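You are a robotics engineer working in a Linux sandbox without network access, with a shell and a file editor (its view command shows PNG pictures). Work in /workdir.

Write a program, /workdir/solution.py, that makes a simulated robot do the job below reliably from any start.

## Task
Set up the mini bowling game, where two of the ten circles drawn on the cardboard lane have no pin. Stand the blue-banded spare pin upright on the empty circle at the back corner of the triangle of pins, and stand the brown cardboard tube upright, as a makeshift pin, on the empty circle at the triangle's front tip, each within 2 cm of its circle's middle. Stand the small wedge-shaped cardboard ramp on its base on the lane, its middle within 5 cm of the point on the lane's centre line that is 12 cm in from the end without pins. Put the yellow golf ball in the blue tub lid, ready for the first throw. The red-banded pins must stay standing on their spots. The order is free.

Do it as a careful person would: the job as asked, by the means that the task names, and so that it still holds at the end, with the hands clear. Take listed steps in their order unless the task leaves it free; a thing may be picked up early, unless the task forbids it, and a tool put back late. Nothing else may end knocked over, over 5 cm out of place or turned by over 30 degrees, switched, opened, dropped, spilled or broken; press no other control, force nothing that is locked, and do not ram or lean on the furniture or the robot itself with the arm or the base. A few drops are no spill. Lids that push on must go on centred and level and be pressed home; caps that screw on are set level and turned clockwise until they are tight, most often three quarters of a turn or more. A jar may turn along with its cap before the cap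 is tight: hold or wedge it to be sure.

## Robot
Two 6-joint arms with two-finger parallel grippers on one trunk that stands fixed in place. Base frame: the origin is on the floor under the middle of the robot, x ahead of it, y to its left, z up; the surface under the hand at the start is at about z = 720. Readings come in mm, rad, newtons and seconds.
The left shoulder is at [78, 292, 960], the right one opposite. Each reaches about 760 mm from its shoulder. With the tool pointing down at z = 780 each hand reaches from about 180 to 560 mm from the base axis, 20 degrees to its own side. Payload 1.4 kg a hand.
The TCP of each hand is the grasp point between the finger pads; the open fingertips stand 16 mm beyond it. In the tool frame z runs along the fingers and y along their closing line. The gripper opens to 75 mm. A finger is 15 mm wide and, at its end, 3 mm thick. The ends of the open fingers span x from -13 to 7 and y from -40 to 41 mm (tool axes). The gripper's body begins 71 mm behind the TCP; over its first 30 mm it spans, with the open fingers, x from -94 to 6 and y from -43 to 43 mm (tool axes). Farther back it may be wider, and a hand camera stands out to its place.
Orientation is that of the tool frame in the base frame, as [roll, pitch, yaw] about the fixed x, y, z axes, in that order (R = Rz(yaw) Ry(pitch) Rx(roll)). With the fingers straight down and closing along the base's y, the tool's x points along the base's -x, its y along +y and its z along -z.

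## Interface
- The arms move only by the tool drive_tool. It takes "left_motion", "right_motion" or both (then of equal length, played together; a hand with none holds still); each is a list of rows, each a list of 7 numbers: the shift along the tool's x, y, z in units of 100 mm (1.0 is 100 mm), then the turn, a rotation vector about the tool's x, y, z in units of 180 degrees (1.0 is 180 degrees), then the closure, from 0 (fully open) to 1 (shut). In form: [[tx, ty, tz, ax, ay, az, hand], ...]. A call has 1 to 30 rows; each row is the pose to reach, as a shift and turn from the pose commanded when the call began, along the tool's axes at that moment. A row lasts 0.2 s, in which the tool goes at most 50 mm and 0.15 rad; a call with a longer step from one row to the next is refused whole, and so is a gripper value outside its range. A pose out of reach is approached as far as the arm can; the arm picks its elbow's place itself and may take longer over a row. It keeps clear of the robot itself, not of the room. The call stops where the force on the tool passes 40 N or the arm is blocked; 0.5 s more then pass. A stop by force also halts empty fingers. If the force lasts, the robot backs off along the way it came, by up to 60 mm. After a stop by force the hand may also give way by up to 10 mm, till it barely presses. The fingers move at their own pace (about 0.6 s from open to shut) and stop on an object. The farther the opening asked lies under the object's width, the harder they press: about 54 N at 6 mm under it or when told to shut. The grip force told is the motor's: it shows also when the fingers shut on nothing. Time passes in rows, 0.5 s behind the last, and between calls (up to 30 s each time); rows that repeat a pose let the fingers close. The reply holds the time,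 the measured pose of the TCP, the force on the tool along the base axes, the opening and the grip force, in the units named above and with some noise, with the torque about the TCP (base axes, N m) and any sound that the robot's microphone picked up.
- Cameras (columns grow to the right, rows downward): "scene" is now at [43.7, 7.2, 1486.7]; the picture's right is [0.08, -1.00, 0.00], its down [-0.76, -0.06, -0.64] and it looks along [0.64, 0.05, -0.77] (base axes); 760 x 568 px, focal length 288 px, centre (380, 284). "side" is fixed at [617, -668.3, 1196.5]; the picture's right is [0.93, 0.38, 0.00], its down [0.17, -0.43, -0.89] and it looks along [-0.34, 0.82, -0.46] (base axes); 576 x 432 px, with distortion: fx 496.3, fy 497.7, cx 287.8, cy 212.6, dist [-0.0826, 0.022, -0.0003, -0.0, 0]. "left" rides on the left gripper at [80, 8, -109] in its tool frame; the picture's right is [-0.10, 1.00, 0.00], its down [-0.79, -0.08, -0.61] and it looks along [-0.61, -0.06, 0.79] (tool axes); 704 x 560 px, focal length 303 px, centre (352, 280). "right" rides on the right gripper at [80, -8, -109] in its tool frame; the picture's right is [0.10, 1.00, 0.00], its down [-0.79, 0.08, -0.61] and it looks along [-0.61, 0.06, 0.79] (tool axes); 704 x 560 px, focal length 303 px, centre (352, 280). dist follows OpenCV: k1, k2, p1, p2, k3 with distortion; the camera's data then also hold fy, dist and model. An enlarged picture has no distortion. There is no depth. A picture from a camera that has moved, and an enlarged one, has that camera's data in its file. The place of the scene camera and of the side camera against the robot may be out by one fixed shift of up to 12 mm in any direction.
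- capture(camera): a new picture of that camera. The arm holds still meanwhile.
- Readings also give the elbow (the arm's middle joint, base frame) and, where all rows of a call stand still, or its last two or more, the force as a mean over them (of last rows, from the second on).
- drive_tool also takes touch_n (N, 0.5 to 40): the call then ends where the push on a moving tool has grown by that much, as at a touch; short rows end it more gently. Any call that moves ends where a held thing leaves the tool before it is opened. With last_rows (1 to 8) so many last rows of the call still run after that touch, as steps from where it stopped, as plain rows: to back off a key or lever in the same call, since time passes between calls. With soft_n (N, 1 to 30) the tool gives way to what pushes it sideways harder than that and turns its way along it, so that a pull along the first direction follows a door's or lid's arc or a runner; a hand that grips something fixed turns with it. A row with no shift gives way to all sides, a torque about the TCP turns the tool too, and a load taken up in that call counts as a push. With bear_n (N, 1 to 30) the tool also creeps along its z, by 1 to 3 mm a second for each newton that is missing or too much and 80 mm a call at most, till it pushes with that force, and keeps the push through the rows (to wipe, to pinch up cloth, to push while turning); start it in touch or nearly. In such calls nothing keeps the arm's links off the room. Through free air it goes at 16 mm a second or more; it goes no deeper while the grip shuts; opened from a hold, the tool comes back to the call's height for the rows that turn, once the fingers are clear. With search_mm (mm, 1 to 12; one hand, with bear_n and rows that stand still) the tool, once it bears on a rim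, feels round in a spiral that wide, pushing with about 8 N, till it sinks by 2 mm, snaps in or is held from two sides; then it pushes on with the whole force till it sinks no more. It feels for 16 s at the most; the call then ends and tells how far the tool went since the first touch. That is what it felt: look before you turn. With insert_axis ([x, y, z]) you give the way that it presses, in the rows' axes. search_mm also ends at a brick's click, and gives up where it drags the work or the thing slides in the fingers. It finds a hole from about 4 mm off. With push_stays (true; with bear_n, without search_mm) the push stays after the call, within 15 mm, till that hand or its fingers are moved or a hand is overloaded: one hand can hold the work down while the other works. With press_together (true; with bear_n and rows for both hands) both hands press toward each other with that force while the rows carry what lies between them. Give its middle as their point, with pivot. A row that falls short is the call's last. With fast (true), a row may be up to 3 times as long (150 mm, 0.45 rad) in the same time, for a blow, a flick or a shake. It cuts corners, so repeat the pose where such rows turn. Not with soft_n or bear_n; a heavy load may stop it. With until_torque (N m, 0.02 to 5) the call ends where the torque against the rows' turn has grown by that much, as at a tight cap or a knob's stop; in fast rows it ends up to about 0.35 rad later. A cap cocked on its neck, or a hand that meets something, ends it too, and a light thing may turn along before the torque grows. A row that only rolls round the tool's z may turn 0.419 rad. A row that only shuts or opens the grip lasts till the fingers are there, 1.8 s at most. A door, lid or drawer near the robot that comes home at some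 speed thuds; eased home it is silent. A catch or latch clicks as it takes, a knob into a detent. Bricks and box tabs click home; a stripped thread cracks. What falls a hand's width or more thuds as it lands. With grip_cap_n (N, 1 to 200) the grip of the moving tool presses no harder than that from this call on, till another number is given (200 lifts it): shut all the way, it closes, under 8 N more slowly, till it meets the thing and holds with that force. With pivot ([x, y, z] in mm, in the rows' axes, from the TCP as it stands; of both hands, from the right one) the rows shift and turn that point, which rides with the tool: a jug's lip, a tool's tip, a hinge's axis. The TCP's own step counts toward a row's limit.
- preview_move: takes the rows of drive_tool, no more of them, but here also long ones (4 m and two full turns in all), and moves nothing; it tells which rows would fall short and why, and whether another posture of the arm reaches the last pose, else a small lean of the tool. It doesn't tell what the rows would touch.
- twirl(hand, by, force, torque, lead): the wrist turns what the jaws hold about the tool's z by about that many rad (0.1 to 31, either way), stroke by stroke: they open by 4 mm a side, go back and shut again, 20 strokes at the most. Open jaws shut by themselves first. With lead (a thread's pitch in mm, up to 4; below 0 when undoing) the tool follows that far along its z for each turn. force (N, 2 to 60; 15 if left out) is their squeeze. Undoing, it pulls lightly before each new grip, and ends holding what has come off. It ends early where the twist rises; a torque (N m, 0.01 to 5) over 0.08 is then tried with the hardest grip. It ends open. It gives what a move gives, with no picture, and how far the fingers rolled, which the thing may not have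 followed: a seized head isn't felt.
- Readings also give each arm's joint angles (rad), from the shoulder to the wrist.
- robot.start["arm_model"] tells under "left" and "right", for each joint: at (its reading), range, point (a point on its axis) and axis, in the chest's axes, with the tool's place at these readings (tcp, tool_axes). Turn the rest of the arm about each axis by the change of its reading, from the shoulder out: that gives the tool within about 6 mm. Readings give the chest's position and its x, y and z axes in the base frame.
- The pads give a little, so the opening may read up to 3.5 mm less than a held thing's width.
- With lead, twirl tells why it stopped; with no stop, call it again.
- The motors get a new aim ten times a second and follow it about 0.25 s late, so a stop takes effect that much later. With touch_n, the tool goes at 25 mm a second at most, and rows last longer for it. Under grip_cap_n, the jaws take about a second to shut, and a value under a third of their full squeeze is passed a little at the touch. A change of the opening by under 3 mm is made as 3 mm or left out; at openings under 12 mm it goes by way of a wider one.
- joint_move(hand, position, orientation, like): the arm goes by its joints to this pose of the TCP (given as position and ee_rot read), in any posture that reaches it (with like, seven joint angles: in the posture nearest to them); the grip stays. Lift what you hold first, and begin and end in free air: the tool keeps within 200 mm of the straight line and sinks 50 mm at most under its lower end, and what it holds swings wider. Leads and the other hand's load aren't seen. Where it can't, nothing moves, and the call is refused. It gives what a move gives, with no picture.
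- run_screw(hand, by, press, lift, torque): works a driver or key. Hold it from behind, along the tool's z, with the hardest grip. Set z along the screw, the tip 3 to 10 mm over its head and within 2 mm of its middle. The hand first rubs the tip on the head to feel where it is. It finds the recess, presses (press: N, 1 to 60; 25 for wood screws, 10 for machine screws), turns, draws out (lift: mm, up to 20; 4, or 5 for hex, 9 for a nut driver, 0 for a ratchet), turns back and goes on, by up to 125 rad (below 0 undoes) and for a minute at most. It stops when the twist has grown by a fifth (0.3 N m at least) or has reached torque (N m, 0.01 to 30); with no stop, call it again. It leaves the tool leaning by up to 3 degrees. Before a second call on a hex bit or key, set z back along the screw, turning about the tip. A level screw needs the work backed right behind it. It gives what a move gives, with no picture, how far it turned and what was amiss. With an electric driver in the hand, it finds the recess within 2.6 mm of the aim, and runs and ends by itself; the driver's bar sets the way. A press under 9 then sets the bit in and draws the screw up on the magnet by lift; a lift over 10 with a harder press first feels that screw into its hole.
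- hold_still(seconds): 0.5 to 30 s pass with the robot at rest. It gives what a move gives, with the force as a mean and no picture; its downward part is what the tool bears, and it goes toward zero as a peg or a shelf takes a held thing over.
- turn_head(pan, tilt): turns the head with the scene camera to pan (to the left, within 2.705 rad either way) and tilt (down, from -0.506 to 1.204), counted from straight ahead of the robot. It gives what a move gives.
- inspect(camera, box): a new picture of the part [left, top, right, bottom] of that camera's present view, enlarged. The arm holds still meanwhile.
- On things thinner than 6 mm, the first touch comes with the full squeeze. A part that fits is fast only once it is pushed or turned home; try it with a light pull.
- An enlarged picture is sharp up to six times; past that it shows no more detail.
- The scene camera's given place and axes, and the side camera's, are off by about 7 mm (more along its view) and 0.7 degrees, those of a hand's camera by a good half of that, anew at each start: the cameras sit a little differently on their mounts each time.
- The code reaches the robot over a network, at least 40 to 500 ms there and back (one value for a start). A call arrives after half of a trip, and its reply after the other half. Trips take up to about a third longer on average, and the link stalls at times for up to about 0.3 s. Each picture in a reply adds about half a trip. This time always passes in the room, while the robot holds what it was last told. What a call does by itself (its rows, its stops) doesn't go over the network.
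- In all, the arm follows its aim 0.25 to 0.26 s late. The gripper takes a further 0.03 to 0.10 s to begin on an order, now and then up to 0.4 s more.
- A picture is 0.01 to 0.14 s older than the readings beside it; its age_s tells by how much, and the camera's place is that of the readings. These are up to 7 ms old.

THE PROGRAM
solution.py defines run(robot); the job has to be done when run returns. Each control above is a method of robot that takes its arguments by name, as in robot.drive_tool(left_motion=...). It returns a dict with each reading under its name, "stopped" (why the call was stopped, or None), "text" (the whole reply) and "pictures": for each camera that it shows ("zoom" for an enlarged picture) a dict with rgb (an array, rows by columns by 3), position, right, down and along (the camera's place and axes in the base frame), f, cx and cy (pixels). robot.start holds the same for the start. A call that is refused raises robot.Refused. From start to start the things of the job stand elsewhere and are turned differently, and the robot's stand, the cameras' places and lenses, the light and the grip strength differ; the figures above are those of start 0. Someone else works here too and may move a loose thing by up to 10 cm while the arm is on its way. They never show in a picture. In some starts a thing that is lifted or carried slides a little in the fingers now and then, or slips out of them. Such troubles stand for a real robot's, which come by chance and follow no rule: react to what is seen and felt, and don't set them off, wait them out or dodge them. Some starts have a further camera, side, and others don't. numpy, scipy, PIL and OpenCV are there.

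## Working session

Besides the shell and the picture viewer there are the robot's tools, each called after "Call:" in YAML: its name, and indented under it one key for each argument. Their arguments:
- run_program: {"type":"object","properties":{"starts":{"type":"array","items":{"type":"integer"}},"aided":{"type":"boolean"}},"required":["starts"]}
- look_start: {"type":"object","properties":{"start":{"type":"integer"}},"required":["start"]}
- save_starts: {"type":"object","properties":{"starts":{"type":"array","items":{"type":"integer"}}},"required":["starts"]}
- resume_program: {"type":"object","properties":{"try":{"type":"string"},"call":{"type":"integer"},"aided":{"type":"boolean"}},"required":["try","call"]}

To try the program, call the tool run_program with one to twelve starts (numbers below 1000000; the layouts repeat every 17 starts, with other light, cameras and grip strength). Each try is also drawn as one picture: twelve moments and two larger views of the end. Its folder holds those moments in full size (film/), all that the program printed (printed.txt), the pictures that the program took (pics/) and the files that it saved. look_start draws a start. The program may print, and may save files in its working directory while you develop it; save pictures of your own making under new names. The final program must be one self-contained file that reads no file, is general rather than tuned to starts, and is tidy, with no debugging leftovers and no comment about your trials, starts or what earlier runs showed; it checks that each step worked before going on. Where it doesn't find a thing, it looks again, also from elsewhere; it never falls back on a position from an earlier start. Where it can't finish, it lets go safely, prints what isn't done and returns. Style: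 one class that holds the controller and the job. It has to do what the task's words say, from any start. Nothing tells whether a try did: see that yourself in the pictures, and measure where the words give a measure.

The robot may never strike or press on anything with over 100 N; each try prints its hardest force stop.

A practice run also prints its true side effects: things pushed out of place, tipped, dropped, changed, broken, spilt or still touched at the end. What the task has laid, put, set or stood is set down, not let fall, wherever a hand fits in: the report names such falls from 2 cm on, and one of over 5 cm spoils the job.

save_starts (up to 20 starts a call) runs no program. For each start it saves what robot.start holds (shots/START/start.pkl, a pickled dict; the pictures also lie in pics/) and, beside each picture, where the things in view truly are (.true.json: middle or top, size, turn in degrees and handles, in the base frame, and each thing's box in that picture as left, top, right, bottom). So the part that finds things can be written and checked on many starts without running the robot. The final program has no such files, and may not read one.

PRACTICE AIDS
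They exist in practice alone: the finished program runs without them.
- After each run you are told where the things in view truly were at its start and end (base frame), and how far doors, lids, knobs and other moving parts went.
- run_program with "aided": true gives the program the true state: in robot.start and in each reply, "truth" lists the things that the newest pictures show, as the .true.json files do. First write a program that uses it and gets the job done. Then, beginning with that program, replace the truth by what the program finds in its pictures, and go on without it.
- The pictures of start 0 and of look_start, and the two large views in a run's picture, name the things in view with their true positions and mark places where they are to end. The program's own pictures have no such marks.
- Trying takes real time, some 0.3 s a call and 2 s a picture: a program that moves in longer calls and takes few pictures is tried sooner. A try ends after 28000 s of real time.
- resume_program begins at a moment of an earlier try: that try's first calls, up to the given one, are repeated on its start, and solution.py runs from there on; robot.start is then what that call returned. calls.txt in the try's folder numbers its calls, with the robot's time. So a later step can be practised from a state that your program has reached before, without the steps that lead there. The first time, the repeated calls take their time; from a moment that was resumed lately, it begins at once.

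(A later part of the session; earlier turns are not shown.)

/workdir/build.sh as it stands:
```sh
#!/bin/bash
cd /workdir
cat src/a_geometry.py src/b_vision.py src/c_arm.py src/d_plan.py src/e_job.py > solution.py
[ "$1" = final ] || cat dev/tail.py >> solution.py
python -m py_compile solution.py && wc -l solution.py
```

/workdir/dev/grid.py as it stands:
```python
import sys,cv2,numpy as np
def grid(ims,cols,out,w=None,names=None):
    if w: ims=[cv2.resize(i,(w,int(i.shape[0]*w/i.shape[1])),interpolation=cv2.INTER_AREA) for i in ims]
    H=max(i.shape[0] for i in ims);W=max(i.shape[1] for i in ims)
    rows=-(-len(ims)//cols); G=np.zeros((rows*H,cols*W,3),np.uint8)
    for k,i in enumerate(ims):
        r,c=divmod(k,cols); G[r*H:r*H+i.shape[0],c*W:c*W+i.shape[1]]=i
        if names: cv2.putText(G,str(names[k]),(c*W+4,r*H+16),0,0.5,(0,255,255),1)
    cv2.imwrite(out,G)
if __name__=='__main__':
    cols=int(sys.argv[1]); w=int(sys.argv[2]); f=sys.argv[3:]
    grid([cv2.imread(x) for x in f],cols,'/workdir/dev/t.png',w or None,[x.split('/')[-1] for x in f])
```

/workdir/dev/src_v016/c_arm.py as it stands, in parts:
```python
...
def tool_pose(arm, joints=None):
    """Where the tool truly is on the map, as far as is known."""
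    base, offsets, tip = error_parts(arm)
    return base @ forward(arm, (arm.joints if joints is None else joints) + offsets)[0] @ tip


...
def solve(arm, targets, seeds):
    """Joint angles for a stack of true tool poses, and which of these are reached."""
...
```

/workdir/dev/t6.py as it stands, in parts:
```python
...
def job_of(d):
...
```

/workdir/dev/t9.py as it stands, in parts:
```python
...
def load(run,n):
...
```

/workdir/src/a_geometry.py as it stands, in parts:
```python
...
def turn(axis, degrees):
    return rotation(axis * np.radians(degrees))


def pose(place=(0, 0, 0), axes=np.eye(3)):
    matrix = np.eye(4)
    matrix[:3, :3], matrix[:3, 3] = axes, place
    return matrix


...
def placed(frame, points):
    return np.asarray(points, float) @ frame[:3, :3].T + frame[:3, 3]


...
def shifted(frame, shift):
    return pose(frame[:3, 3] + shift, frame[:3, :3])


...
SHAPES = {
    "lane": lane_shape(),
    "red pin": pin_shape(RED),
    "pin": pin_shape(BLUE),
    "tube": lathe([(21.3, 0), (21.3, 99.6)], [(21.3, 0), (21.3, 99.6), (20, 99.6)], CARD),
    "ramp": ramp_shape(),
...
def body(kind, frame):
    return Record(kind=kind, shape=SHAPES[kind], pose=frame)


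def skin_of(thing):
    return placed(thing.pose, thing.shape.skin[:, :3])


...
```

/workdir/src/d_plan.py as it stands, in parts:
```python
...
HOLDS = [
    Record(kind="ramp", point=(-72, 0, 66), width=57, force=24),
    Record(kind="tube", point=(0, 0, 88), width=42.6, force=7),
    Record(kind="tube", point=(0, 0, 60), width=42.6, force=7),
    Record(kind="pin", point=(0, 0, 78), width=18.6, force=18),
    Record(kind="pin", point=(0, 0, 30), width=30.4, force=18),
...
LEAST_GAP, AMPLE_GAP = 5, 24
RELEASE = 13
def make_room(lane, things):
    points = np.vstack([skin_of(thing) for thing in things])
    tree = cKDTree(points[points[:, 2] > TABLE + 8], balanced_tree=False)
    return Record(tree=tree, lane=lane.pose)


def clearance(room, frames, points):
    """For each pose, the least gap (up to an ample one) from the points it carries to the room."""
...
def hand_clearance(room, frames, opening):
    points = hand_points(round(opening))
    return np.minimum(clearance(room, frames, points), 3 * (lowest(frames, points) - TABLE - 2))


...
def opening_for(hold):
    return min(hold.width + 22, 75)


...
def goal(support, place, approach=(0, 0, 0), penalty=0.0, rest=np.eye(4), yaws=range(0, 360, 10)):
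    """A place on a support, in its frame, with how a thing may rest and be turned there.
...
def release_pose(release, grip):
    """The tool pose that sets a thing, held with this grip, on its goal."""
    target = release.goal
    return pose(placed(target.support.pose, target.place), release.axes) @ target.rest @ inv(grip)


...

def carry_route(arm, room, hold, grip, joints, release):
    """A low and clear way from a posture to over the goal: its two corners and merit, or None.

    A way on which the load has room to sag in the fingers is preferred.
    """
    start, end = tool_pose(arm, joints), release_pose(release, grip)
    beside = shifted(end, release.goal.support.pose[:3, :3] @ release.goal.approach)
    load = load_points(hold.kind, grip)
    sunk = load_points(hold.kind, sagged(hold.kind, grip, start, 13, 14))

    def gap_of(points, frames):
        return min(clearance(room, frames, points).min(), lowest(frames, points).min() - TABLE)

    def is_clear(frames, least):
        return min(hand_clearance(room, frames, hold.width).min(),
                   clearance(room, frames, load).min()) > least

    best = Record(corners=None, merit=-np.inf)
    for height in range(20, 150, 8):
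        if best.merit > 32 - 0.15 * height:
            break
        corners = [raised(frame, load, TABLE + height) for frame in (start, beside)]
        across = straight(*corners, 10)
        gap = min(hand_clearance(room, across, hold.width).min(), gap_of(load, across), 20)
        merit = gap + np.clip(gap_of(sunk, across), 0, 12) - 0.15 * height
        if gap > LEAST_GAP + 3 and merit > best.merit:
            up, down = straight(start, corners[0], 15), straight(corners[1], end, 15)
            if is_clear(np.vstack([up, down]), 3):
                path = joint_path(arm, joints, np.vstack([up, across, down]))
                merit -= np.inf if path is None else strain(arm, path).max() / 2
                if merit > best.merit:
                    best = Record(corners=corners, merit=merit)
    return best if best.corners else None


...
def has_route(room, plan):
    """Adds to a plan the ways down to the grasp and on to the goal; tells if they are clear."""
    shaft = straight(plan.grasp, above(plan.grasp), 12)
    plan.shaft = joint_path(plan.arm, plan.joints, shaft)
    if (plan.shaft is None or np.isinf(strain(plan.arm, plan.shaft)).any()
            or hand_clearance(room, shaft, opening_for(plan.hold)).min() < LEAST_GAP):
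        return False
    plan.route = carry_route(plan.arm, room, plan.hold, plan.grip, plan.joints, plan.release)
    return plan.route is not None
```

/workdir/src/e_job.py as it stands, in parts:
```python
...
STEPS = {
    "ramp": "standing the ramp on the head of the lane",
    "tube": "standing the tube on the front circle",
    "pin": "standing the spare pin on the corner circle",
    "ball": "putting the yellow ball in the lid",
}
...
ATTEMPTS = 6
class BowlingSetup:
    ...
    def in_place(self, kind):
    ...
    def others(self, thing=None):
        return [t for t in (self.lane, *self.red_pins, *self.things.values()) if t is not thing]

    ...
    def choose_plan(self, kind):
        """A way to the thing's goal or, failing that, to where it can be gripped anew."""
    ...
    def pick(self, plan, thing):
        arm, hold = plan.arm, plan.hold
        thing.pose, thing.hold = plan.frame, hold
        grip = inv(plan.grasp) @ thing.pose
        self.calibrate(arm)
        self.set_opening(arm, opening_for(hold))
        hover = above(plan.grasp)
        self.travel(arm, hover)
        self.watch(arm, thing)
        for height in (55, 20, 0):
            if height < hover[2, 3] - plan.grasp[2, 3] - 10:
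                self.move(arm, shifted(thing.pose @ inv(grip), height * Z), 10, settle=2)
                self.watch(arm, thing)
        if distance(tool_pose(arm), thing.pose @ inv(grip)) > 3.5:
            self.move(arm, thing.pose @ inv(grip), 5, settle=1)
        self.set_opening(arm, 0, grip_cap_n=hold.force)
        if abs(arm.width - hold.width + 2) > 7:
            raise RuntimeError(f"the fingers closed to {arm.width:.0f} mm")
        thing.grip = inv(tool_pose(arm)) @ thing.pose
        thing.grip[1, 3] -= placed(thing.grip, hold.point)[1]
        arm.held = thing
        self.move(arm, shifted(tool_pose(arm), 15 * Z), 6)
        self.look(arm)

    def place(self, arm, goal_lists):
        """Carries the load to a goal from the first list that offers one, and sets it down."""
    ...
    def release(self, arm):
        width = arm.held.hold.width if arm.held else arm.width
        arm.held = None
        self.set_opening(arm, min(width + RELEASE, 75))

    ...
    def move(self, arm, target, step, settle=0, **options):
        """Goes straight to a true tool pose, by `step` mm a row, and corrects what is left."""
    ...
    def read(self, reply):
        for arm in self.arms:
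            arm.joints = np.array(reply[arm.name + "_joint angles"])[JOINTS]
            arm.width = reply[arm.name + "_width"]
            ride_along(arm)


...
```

```bash
cd /workdir && python - <<'E'
import sys
sys.path.insert(0,'dev'); from sub import sub
sub('src/d_plan.py',[
("""def carry_route(arm, room, hold, grip, joints, release):
    \"\"\"A low and clear way from a posture to over the goal: its two corners and merit, or None.

    A way on which the load has room to sag in the fingers is preferred.
    \"\"\"
""","""def lift_off(room, tool, hold, grip):
    \"\"\"The pose in which a load is just off the table, and eased away from a close neighbour.\"\"\"
    steps = [0 * X] + [8 * turn(Z, angle) @ X for angle in range(0, 360, 30)]
    frames = np.array([shifted(tool, step + 4 * Z) for step in steps])
    gaps = np.minimum(clearance(room, frames, placed(grip, SHAPES[hold.kind].skin[:, :3])),
                      hand_clearance(room, frames, hold.width))
    return shifted(tool, steps[np.minimum(gaps, 7).argmax()] + 15 * Z)


def carry_route(arm, room, hold, grip, joints, release):
    \"\"\"A low and clear way from a posture to over the goal: its two corners and merit, or None.

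    A way on which the load has room to sag in the fingers is preferred.  A load that is hemmed in
    at the start may brush its neighbour on the way up.
    \"\"\"
"""),
("""    best = Record(corners=None, merit=-np.inf)
""","""    hemmed_in = not is_clear(start[None], LEAST_GAP)
    best = Record(corners=None, merit=-np.inf)
"""),
("""            if is_clear(np.vstack([up, down]), 3):
""","""            if is_clear(down, 3) and (hemmed_in or is_clear(up, 3)):
"""),
("""    plan.route = carry_route(plan.arm, room, plan.hold, plan.grip, plan.joints, plan.release)
""","""    plan.lift = lift_off(room, plan.grasp, plan.hold, plan.grip)[:3, 3] - plan.grasp[:3, 3]
    joints = solve(plan.arm, [shifted(plan.grasp, plan.lift)], plan.joints)[0][0]
    plan.route = carry_route(plan.arm, room, plan.hold, plan.grip, joints, plan.release)
"""),
])
sub('src/d_plan.py',[
("""    \"\"\"The pose in which a load is just off the table, and eased away from a close neighbour.\"\"\"""",
 """    \"\"\"The shift that takes a load just off the table, and eases it away from a close neighbour.\"\"\""""),
("    return shifted(tool, steps[np.minimum(gaps, 7).argmax()] + 15 * Z)","    return steps[np.minimum(gaps, 7).argmax()] + 15 * Z"),
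("plan.hold, plan.grip)[:3, 3] - plan.grasp[:3, 3]","plan.hold, plan.grip)"),
])
sub('src/e_job.py',[("self.move(arm, shifted(tool_pose(arm), 15 * Z), 6)","self.move(arm, shifted(tool_pose(arm), plan.lift), 6)")])
E
cat > dev/t16.py <<'E'
# whole planning sequence with one loose thing pushed up against a neighbour
from t6 import *
import io,contextlib
ds=sorted(glob.glob('/workdir/runs/013_*')+glob.glob('/workdir/runs/016_*'))
def last_map(d):
    job=job_of(d); L=pickle.load(open(d+'/log.pkl','rb'))
    for k,l in L:
        if k=='look':
            for kind,p in l['things'][9:]:
                if kind not in job.things: job.things[kind]=body(kind,p)
    return job
def scenario(seed,kinds):
    rng=np.random.default_rng(seed); d=ds[seed%len(ds)]; job=last_map(d); kind=kinds[rng.integers(len(kinds))]
    t=job.things[kind]; others=job.others(t); trees=[cKDTree(skin_of(o)) for o in others]; old=t.pose
    for _ in range(200):
        u=turn(Z,rng.uniform(0,360))@X
        for s in np.arange(0,100,1.0):
            t.pose=shifted(old,s*u); pts=skin_of(t); g=[tr.query(pts,distance_upper_bound=10)[0].min() for tr in trees]
            if min(g)<2.2: break
        if min(g)<2.2 and s>15:
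            t.pose=shifted(old,(s-rng.choice([0,0,4,10]))*u)
            return job,'%d %s %s->%s'%(seed,d[-9:],kind,others[int(np.argmin(g))].kind)
    t.pose=old; return job,'%d %s none'%(seed,d[-9:])
def play(a):
    job,out=scenario(*a); attempts=dict.fromkeys(STEPS,0); t=time.time()
    while True:
        undone=[k for k in STEPS if not job.in_place(k)]; left=[k for k in undone if attempts[k]<ATTEMPTS]
        if not left: break
        kind=min(left,key=lambda k:attempts[k]//3)
        with contextlib.redirect_stdout(io.StringIO()): r=job.choose_plan(kind)
        attempts[kind]+=1 if r else 3
        if not r: out+=' | %s NONE'%kind; continue
        end=release_pose(r.release,r.grip); room=make_room(job.lane,job.others(job.things[kind]))
        out+=' | %s %s g%.0f,%.0f%s%s%s'%(kind,r.arm.name[0],hand_clearance(room,r.grasp[None],opening_for(r.hold))[0],hand_clearance(room,end[None],r.hold.width+RELEASE)[0],' ASIDE' if r.release.goal.place[2]==0 else '',' side' if norm(r.lift[:2])>1 else '','' if r.hold is [h for h in HOLDS if h.kind==kind][0] else ' hold%s'%(r.hold.point,))
        job.things[kind].pose=end@r.grip
    return ('FAIL ' if undone else 'ok   ')+out+' %.0fs'%(time.time()-t)
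if __name__=='__main__':
    kinds=sys.argv[1].split(','); seeds=eval(sys.argv[2])
    with Pool(2) as p:
        for o in p.imap(play,[(s,kinds) for s in seeds]): print(o,flush=True)
E
cd dev && export OMP_NUM_THREADS=1 OPENBLAS_NUM_THREADS=1 && (timeout 3000 python t16.py ramp 'range(48)' > t16_a.txt 2>&1 &) ; sleep 560; cat t16_a.txt
```

```text
ok   0 _start101 ramp->ball | ramp r g24,24 side | tube l g24,11 | pin l g24,17 | ball l g21,22 36s
ok   1 _start215 ramp->lid | ramp r g24,24 | tube l g24,11 | pin l g24,18 | ball l g22,22 35s
ok   2 _start333 ramp->lane | ramp r g24,24 side | tube l g24,11 | pin l g24,17 | ball l g21,22 29s
ok   3 3_start34 ramp->lane | ramp r g23,24 side | tube l g24,11 | pin l g24,17 | ball l g21,22 30s
ok   4 3_start36 ramp->lane | ramp l g15,24 | tube l g24,17 | pin l g24,20 | ball r g24,15 38s
ok   5 3_start39 ramp->lane | ramp r g24,24 side | tube l g24,17 | pin l g24,20 | ball r g24,12 26s
ok   6 start4444 ramp->lid | ramp r g24,24 side | tube l g24,11 | pin l g24,20 | ball l g21,18 37s
ok   7 3_start47 ramp->lane | ramp l g20,23 side | tube l g24,11 | pin l g24,17 | ball l g20,22 25s
ok   8 3_start49 ramp->lane | ramp r g24,24 side | tube l g24,17 | pin l g24,20 | ball l g18,18 34s
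ok   9 3_start50 ramp->lane | ramp r g24,24 | tube l g24,11 | pin l g24,17 | ball l g21,22 31s
ok   10 3_start52 ramp->lane | ramp l g10,24 side | tube l g24,15 | pin l g24,20 | ball r g20,22 29s
ok   11 3_start60 ramp->lane | ramp l g24,24 | tube l g24,19 | pin l g24,16 | ball l g17,16 28s
ok   12 start1020 ramp->lane | ramp r g24,24 side | tube l g24,11 | pin l g24,20 | ball l g21,22 36s
ok   13 start1021 ramp->lane | ramp l g12,24 | tube l g24,15 | pin l g24,20 | ball r g21,22 39s
ok   14 start1022 ramp->lane | ramp l g17,24 side | tube l g24,17 | pin l g24,17 | ball r g24,11 50s
ok   15 start1023 ramp->lane | ramp r g24,24 side | tube l g24,17 | pin l g24,16 | ball l g20,12 37s
ok   16 start1024 ramp->lid | ramp r g24,24 | tube l g24,11 | pin l g24,19 | ball l g22,22 33s
ok   17 start1025 ramp->lane | ramp r g24,24 side | tube l g24,17 | pin l g24,20 | ball r g20,12 31s
ok   18 start1026 ramp->lid | ramp r g24,24 side | tube l g24,12 | pin l g24,20 | ball l g20,22 31s
ok   19 start1027 ramp->lid | ramp r g24,24 side | tube l g24,11 | pin l g24,17 | ball l g18,22 28s
ok   20 start1028 ramp->lid | ramp r g24,24 | tube l g24,15 | pin l g24,20 | ball l g18,18 30s
ok   21 start1029 ramp->lid | ramp l g24,24 side | tube l g24,19 | pin l g24,16 | ball l g14,15 29s
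ok   22 start1030 ramp->lid | ramp r g24,24 side | tube l g24,11 | pin l g24,17 | ball l g21,22 36s
ok   23 start1031 ramp->lid | ramp r g24,24 side | tube l g24,11 | pin l g24,17 | ball l g20,22 42s
ok   24 _start101 ramp->ball | ramp r g23,24 | tube l g24,11 | pin l g24,17 | ball l g21,22 43s
ok   25 _start215 ramp->lane | ramp r g21,24 | tube l g24,11 | pin l g24,18 | ball l g22,22 38s
ok   26 _start333 ramp->lid | ramp r g24,24 side | tube l g24,11 | pin l g24,17 | ball l g21,22 30s
ok   27 3_start34 ramp->lid | ramp r g24,24 side | tube l g24,11 | pin l g24,17 | ball l g21,22 30s
ok   28 3_start36 ramp->lane | ramp l g16,24 side | tube l g24,17 | pin l g24,20 | ball r g24,15 39s
ok   29 3_start39 ramp->lane | ramp r g24,24 side | tube l g24,17 | pin l g24,20 | ball r g24,12 28s
```

```bash
cd /workdir && awk '{print $2}' runs/017_start1042/calls.txt | tail -1; sed -n '140,220p' runs/017_start1042/calls.txt | awk '{printf "%s:%s:%s ", $1,$2,substr($4,1,3)}'; echo; ls runs/017_start1042/pics/*.png | tail -48 | xargs -n1 basename | tr '\n' ' '; echo; ls runs/017_start1039/pics/*.png | head -40 | xargs -n1 basename | tr '\n' ' '
```

```text
467.0
140:319.7:cap 141:322.8:dri 142:323.2:cap 143:325.9:dri 144:326.2:cap 145:331.4:dri 146:333.0:dri 147:333.4:cap 148:337.0:pre 149:339.2:dri 150:339.6:cap 151:344.6:dri 152:345.0:cap 153:347.1:cap 154:351.1:dri 155:351.4:cap 156:355.8:dri 157:356.1:cap 158:360.6:dri 159:361.1:cap 160:364.7:dri 161:365.1:cap 162:368.4:dri 163:368.8:cap 164:372.3:dri 165:375.1:dri 166:379.1:dri 167:381.1:dri 168:382.4:tur 169:382.8:cap 170:383.4:ins 171:384.0:ins 172:384.5:ins 173:385.1:ins 174:385.7:ins 175:386.3:ins 176:392.6:pre 177:395.0:dri 178:402.0:dri 179:402.4:cap 180:405.8:dri 181:407.1:dri 182:407.5:cap 183:410.2:dri 184:410.6:cap 185:413.0:dri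 186:413.3:cap 187:417.9:dri 188:419.5:dri 189:419.9:cap 190:422.9:pre 191:424.3:dri 192:424.6:cap 193:430.5:dri 194:430.8:cap 195:432.4:cap 196:435.5:dri 197:436.0:cap 198:438.8:dri 199:439.1:cap 200:442.5:dri 201:442.8:cap 202:446.3:dri 203:446.7:cap 204:449.9:dri 205:451.5:dri 206:455.0:dri 207:460.1:dri 208:461.8:dri 209:463.1:tur 210:463.6:cap 211:464.1:ins 212:464.8:ins 213:465.4:ins 214:465.9:ins 215:466.5:ins 216:467.0:ins 
144_left.png 146_left.png 153_scene.png 154_zoom.png 155_zoom.png 156_zoom.png 157_zoom.png 158_zoom.png 159_zoom.png 164_left.png 166_left.png 168_left.png 170_left.png 174_left.png 177_left.png 179_left.png 180_left.png 183_left.png 185_left.png 187_left.png 189_left.png 191_left.png 198_scene.png 199_zoom.png 200_zoom.png 201_zoom.png 202_zoom.png 203_zoom.png 204_zoom.png 208_right.png 212_right.png 214_right.png 216_right.png 219_right.png 222_right.png 225_right.png 226_right.png 228_right.png 230_right.png 232_right.png 234_right.png 242_scene.png 243_zoom.png 244_zoom.png 245_zoom.png 246_zoom.png 247_zoom.png 248_zoom.png 
000_left.png 000_right.png 000_scene.png 000_side.png 005_scene.png 006_zoom.png 007_zoom.png 008_zoom.png 009_zoom.png 010_zoom.png 011_zoom.png 015_left.png 019_left.png 022_left.png 026_scene.png 027_zoom.png 028_zoom.png 029_zoom.png 030_zoom.png 031_zoom.png 032_zoom.png 038_left.png 040_left.png 043_left.png 045_left.png 049_left.png 053_left.png 056_left.png 057_left.png 059_left.png 062_left.png 064_left.png 066_left.png 069_left.png 076_scene.png 077_zoom.png 078_zoom.png 079_zoom.png 080_zoom.png 081_zoom.png 
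```

```bash
cd /workdir && R=runs/017_start1042/pics; S=runs/017_start1039/pics; python dev/grid.py 4 470 $R/226_right.png $R/230_right.png $R/232_right.png $R/234_right.png $S/015_left.png $S/019_left.png $S/022_left.png $S/038_left.png; sleep 300; tail -n +31 dev/t16_a.txt
```

```text
ok   30 start4444 ramp->lid | ramp r g24,24 side | tube l g24,11 | pin l g24,20 | ball l g21,18 44s
ok   31 3_start47 ramp->lane | ramp l g19,23 side | tube l g24,11 | pin l g24,17 | ball l g20,22 32s
ok   32 3_start49 ramp->lane | ramp r g24,24 | tube l g24,17 | pin l g24,20 | ball l g18,18 50s
ok   33 3_start50 ramp->ball | ramp r g24,24 side | tube l g24,11 | pin l g24,17 | ball l g21,22 48s
ok   34 3_start52 ramp->lane | ramp l g9,24 side | tube l g24,15 | pin l g24,20 | ball r g20,22 45s
ok   35 3_start60 ramp->lid | ramp l g24,24 | tube l g24,19 | pin l g24,16 | ball l g17,16 44s
ok   36 start1020 ramp->lid | ramp r g24,24 side | tube l g24,11 | pin l g24,20 | ball l g21,22 33s
ok   37 start1021 ramp->lid | ramp l g24,24 side | tube l g24,15 | pin l g24,20 | ball r g21,22 36s
ok   38 start1022 ramp->lid | ramp l g24,24 side | tube l g24,17 | pin l g24,17 | ball r g24,11 44s
ok   39 start1023 ramp->lid | ramp r g24,24 side | tube l g24,17 | pin l g24,16 | ball l g20,12 33s
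ok   40 start1024 ramp->lane | ramp r g24,24 side | tube l g24,11 | pin l g24,19 | ball l g22,22 28s
ok   41 start1025 ramp->lane | ramp r g24,24 | tube l g24,17 | pin l g24,20 | ball r g20,12 27s
ok   42 start1026 ramp->lid | ramp r g24,24 side | tube l g24,12 | pin l g24,20 | ball l g20,22 31s
ok   43 start1027 ramp->lid | ramp r g24,24 side | tube l g24,11 | pin l g24,17 | ball l g18,22 27s
ok   44 start1028 ramp->lane | ramp r g19,24 | tube l g24,15 | pin l g24,20 | ball l g18,18 28s
ok   45 start1029 ramp->lid | ramp l g24,24 side | tube l g24,19 | pin l g24,16 | ball l g14,15 30s
```

View /workdir/dev/t.png

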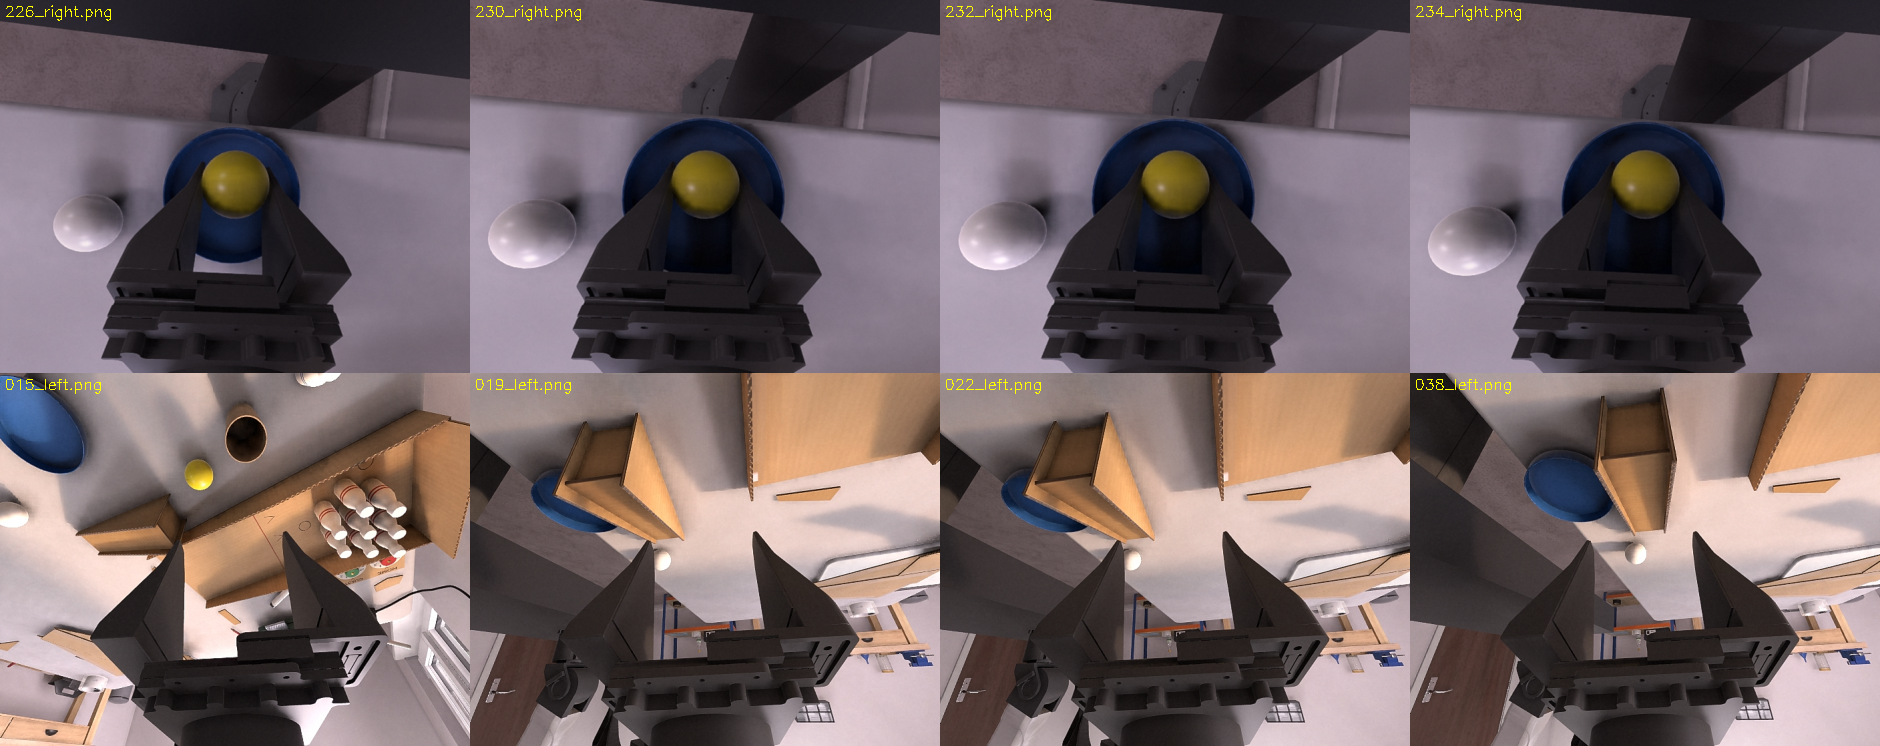

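```bash
cd /workdir/dev && export OMP_NUM_THREADS=1 OPENBLAS_NUM_THREADS=1 && timeout 3000 python t16.py tube,pin,ball,ball,lid 'range(100,172)' > t16_b.txt 2>&1; grep -c '^ok' t16_b.txt; grep -E 'FAIL|NONE|ASIDE|Error' t16_b.txt
```

```text
Still running in the background as job /tmp/bash_jobs.1000/56c4724cadd9 (pid 5975).
```

```bash
cd /workdir/dev && cat /tmp/bash_jobs.1000/56c4724cadd9/stdout; awk '{print $4}' t16_b.txt | sort | uniq -c; grep -E ' g[5-8],' t16_b.txt | head; tail -3 t16_a.txt
```

```text
72
      5 ball->lid
      1 ball->pin
     10 ball->ramp
     17 ball->tube
      2 lid->ball
      7 lid->ramp
      2 lid->white
      3 none
      1 pin->lane
     12 pin->tube
      5 tube->ball
      2 tube->lane
      5 tube->pin
ok   45 start1029 ramp->lid | ramp l g24,24 side | tube l g24,19 | pin l g24,16 | ball l g14,15 30s
ok   46 start1030 ramp->lane | ramp r g24,24 side | tube l g24,11 | pin l g24,17 | ball l g21,22 40s
ok   47 start1031 ramp->lid | ramp r g24,24 side | tube l g24,11 | pin l g24,17 | ball l g20,22 48s
```

```bash
cd /workdir && ./build.sh && cd dev && python - <<'E'
s=open('t16.py').read()
a=s.index("    for _ in range(200):"); b=s.index("    t.pose=old; return")
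s=s[:a]+"""    for _ in range(200):
        t.pose=shifted(old,rng.uniform(70,100)*turn(Z,rng.uniform(0,360))@X); pts=skin_of(t)
        g=[tr.query(pts,distance_upper_bound=60)[0].min() for tr in trees]
        tall=[x for x,o in zip(g,others) if o.kind in ('tube','pin','ball')]
        if min(g)>2 and (seed%2 or min(tall)<25): return job,'%d %s %s->%s@%s'%(seed,d[-9:],kind,others[int(np.argmin(g))].kind,t.pose[:2,3].round())
"""+s[b:]
open('t17.py','w').write(s)
E
export OMP_NUM_THREADS=1 OPENBLAS_NUM_THREADS=1; (nice timeout 5000 python t17.py ramp 'range(200,248)' > t17_a.txt 2>&1; nice timeout 5000 python t17.py ramp 'range(249,297)' >> t17_a.txt 2>&1) > /dev/null 2>&1 &
sleep 1
```

```text
1701 solution.py
```

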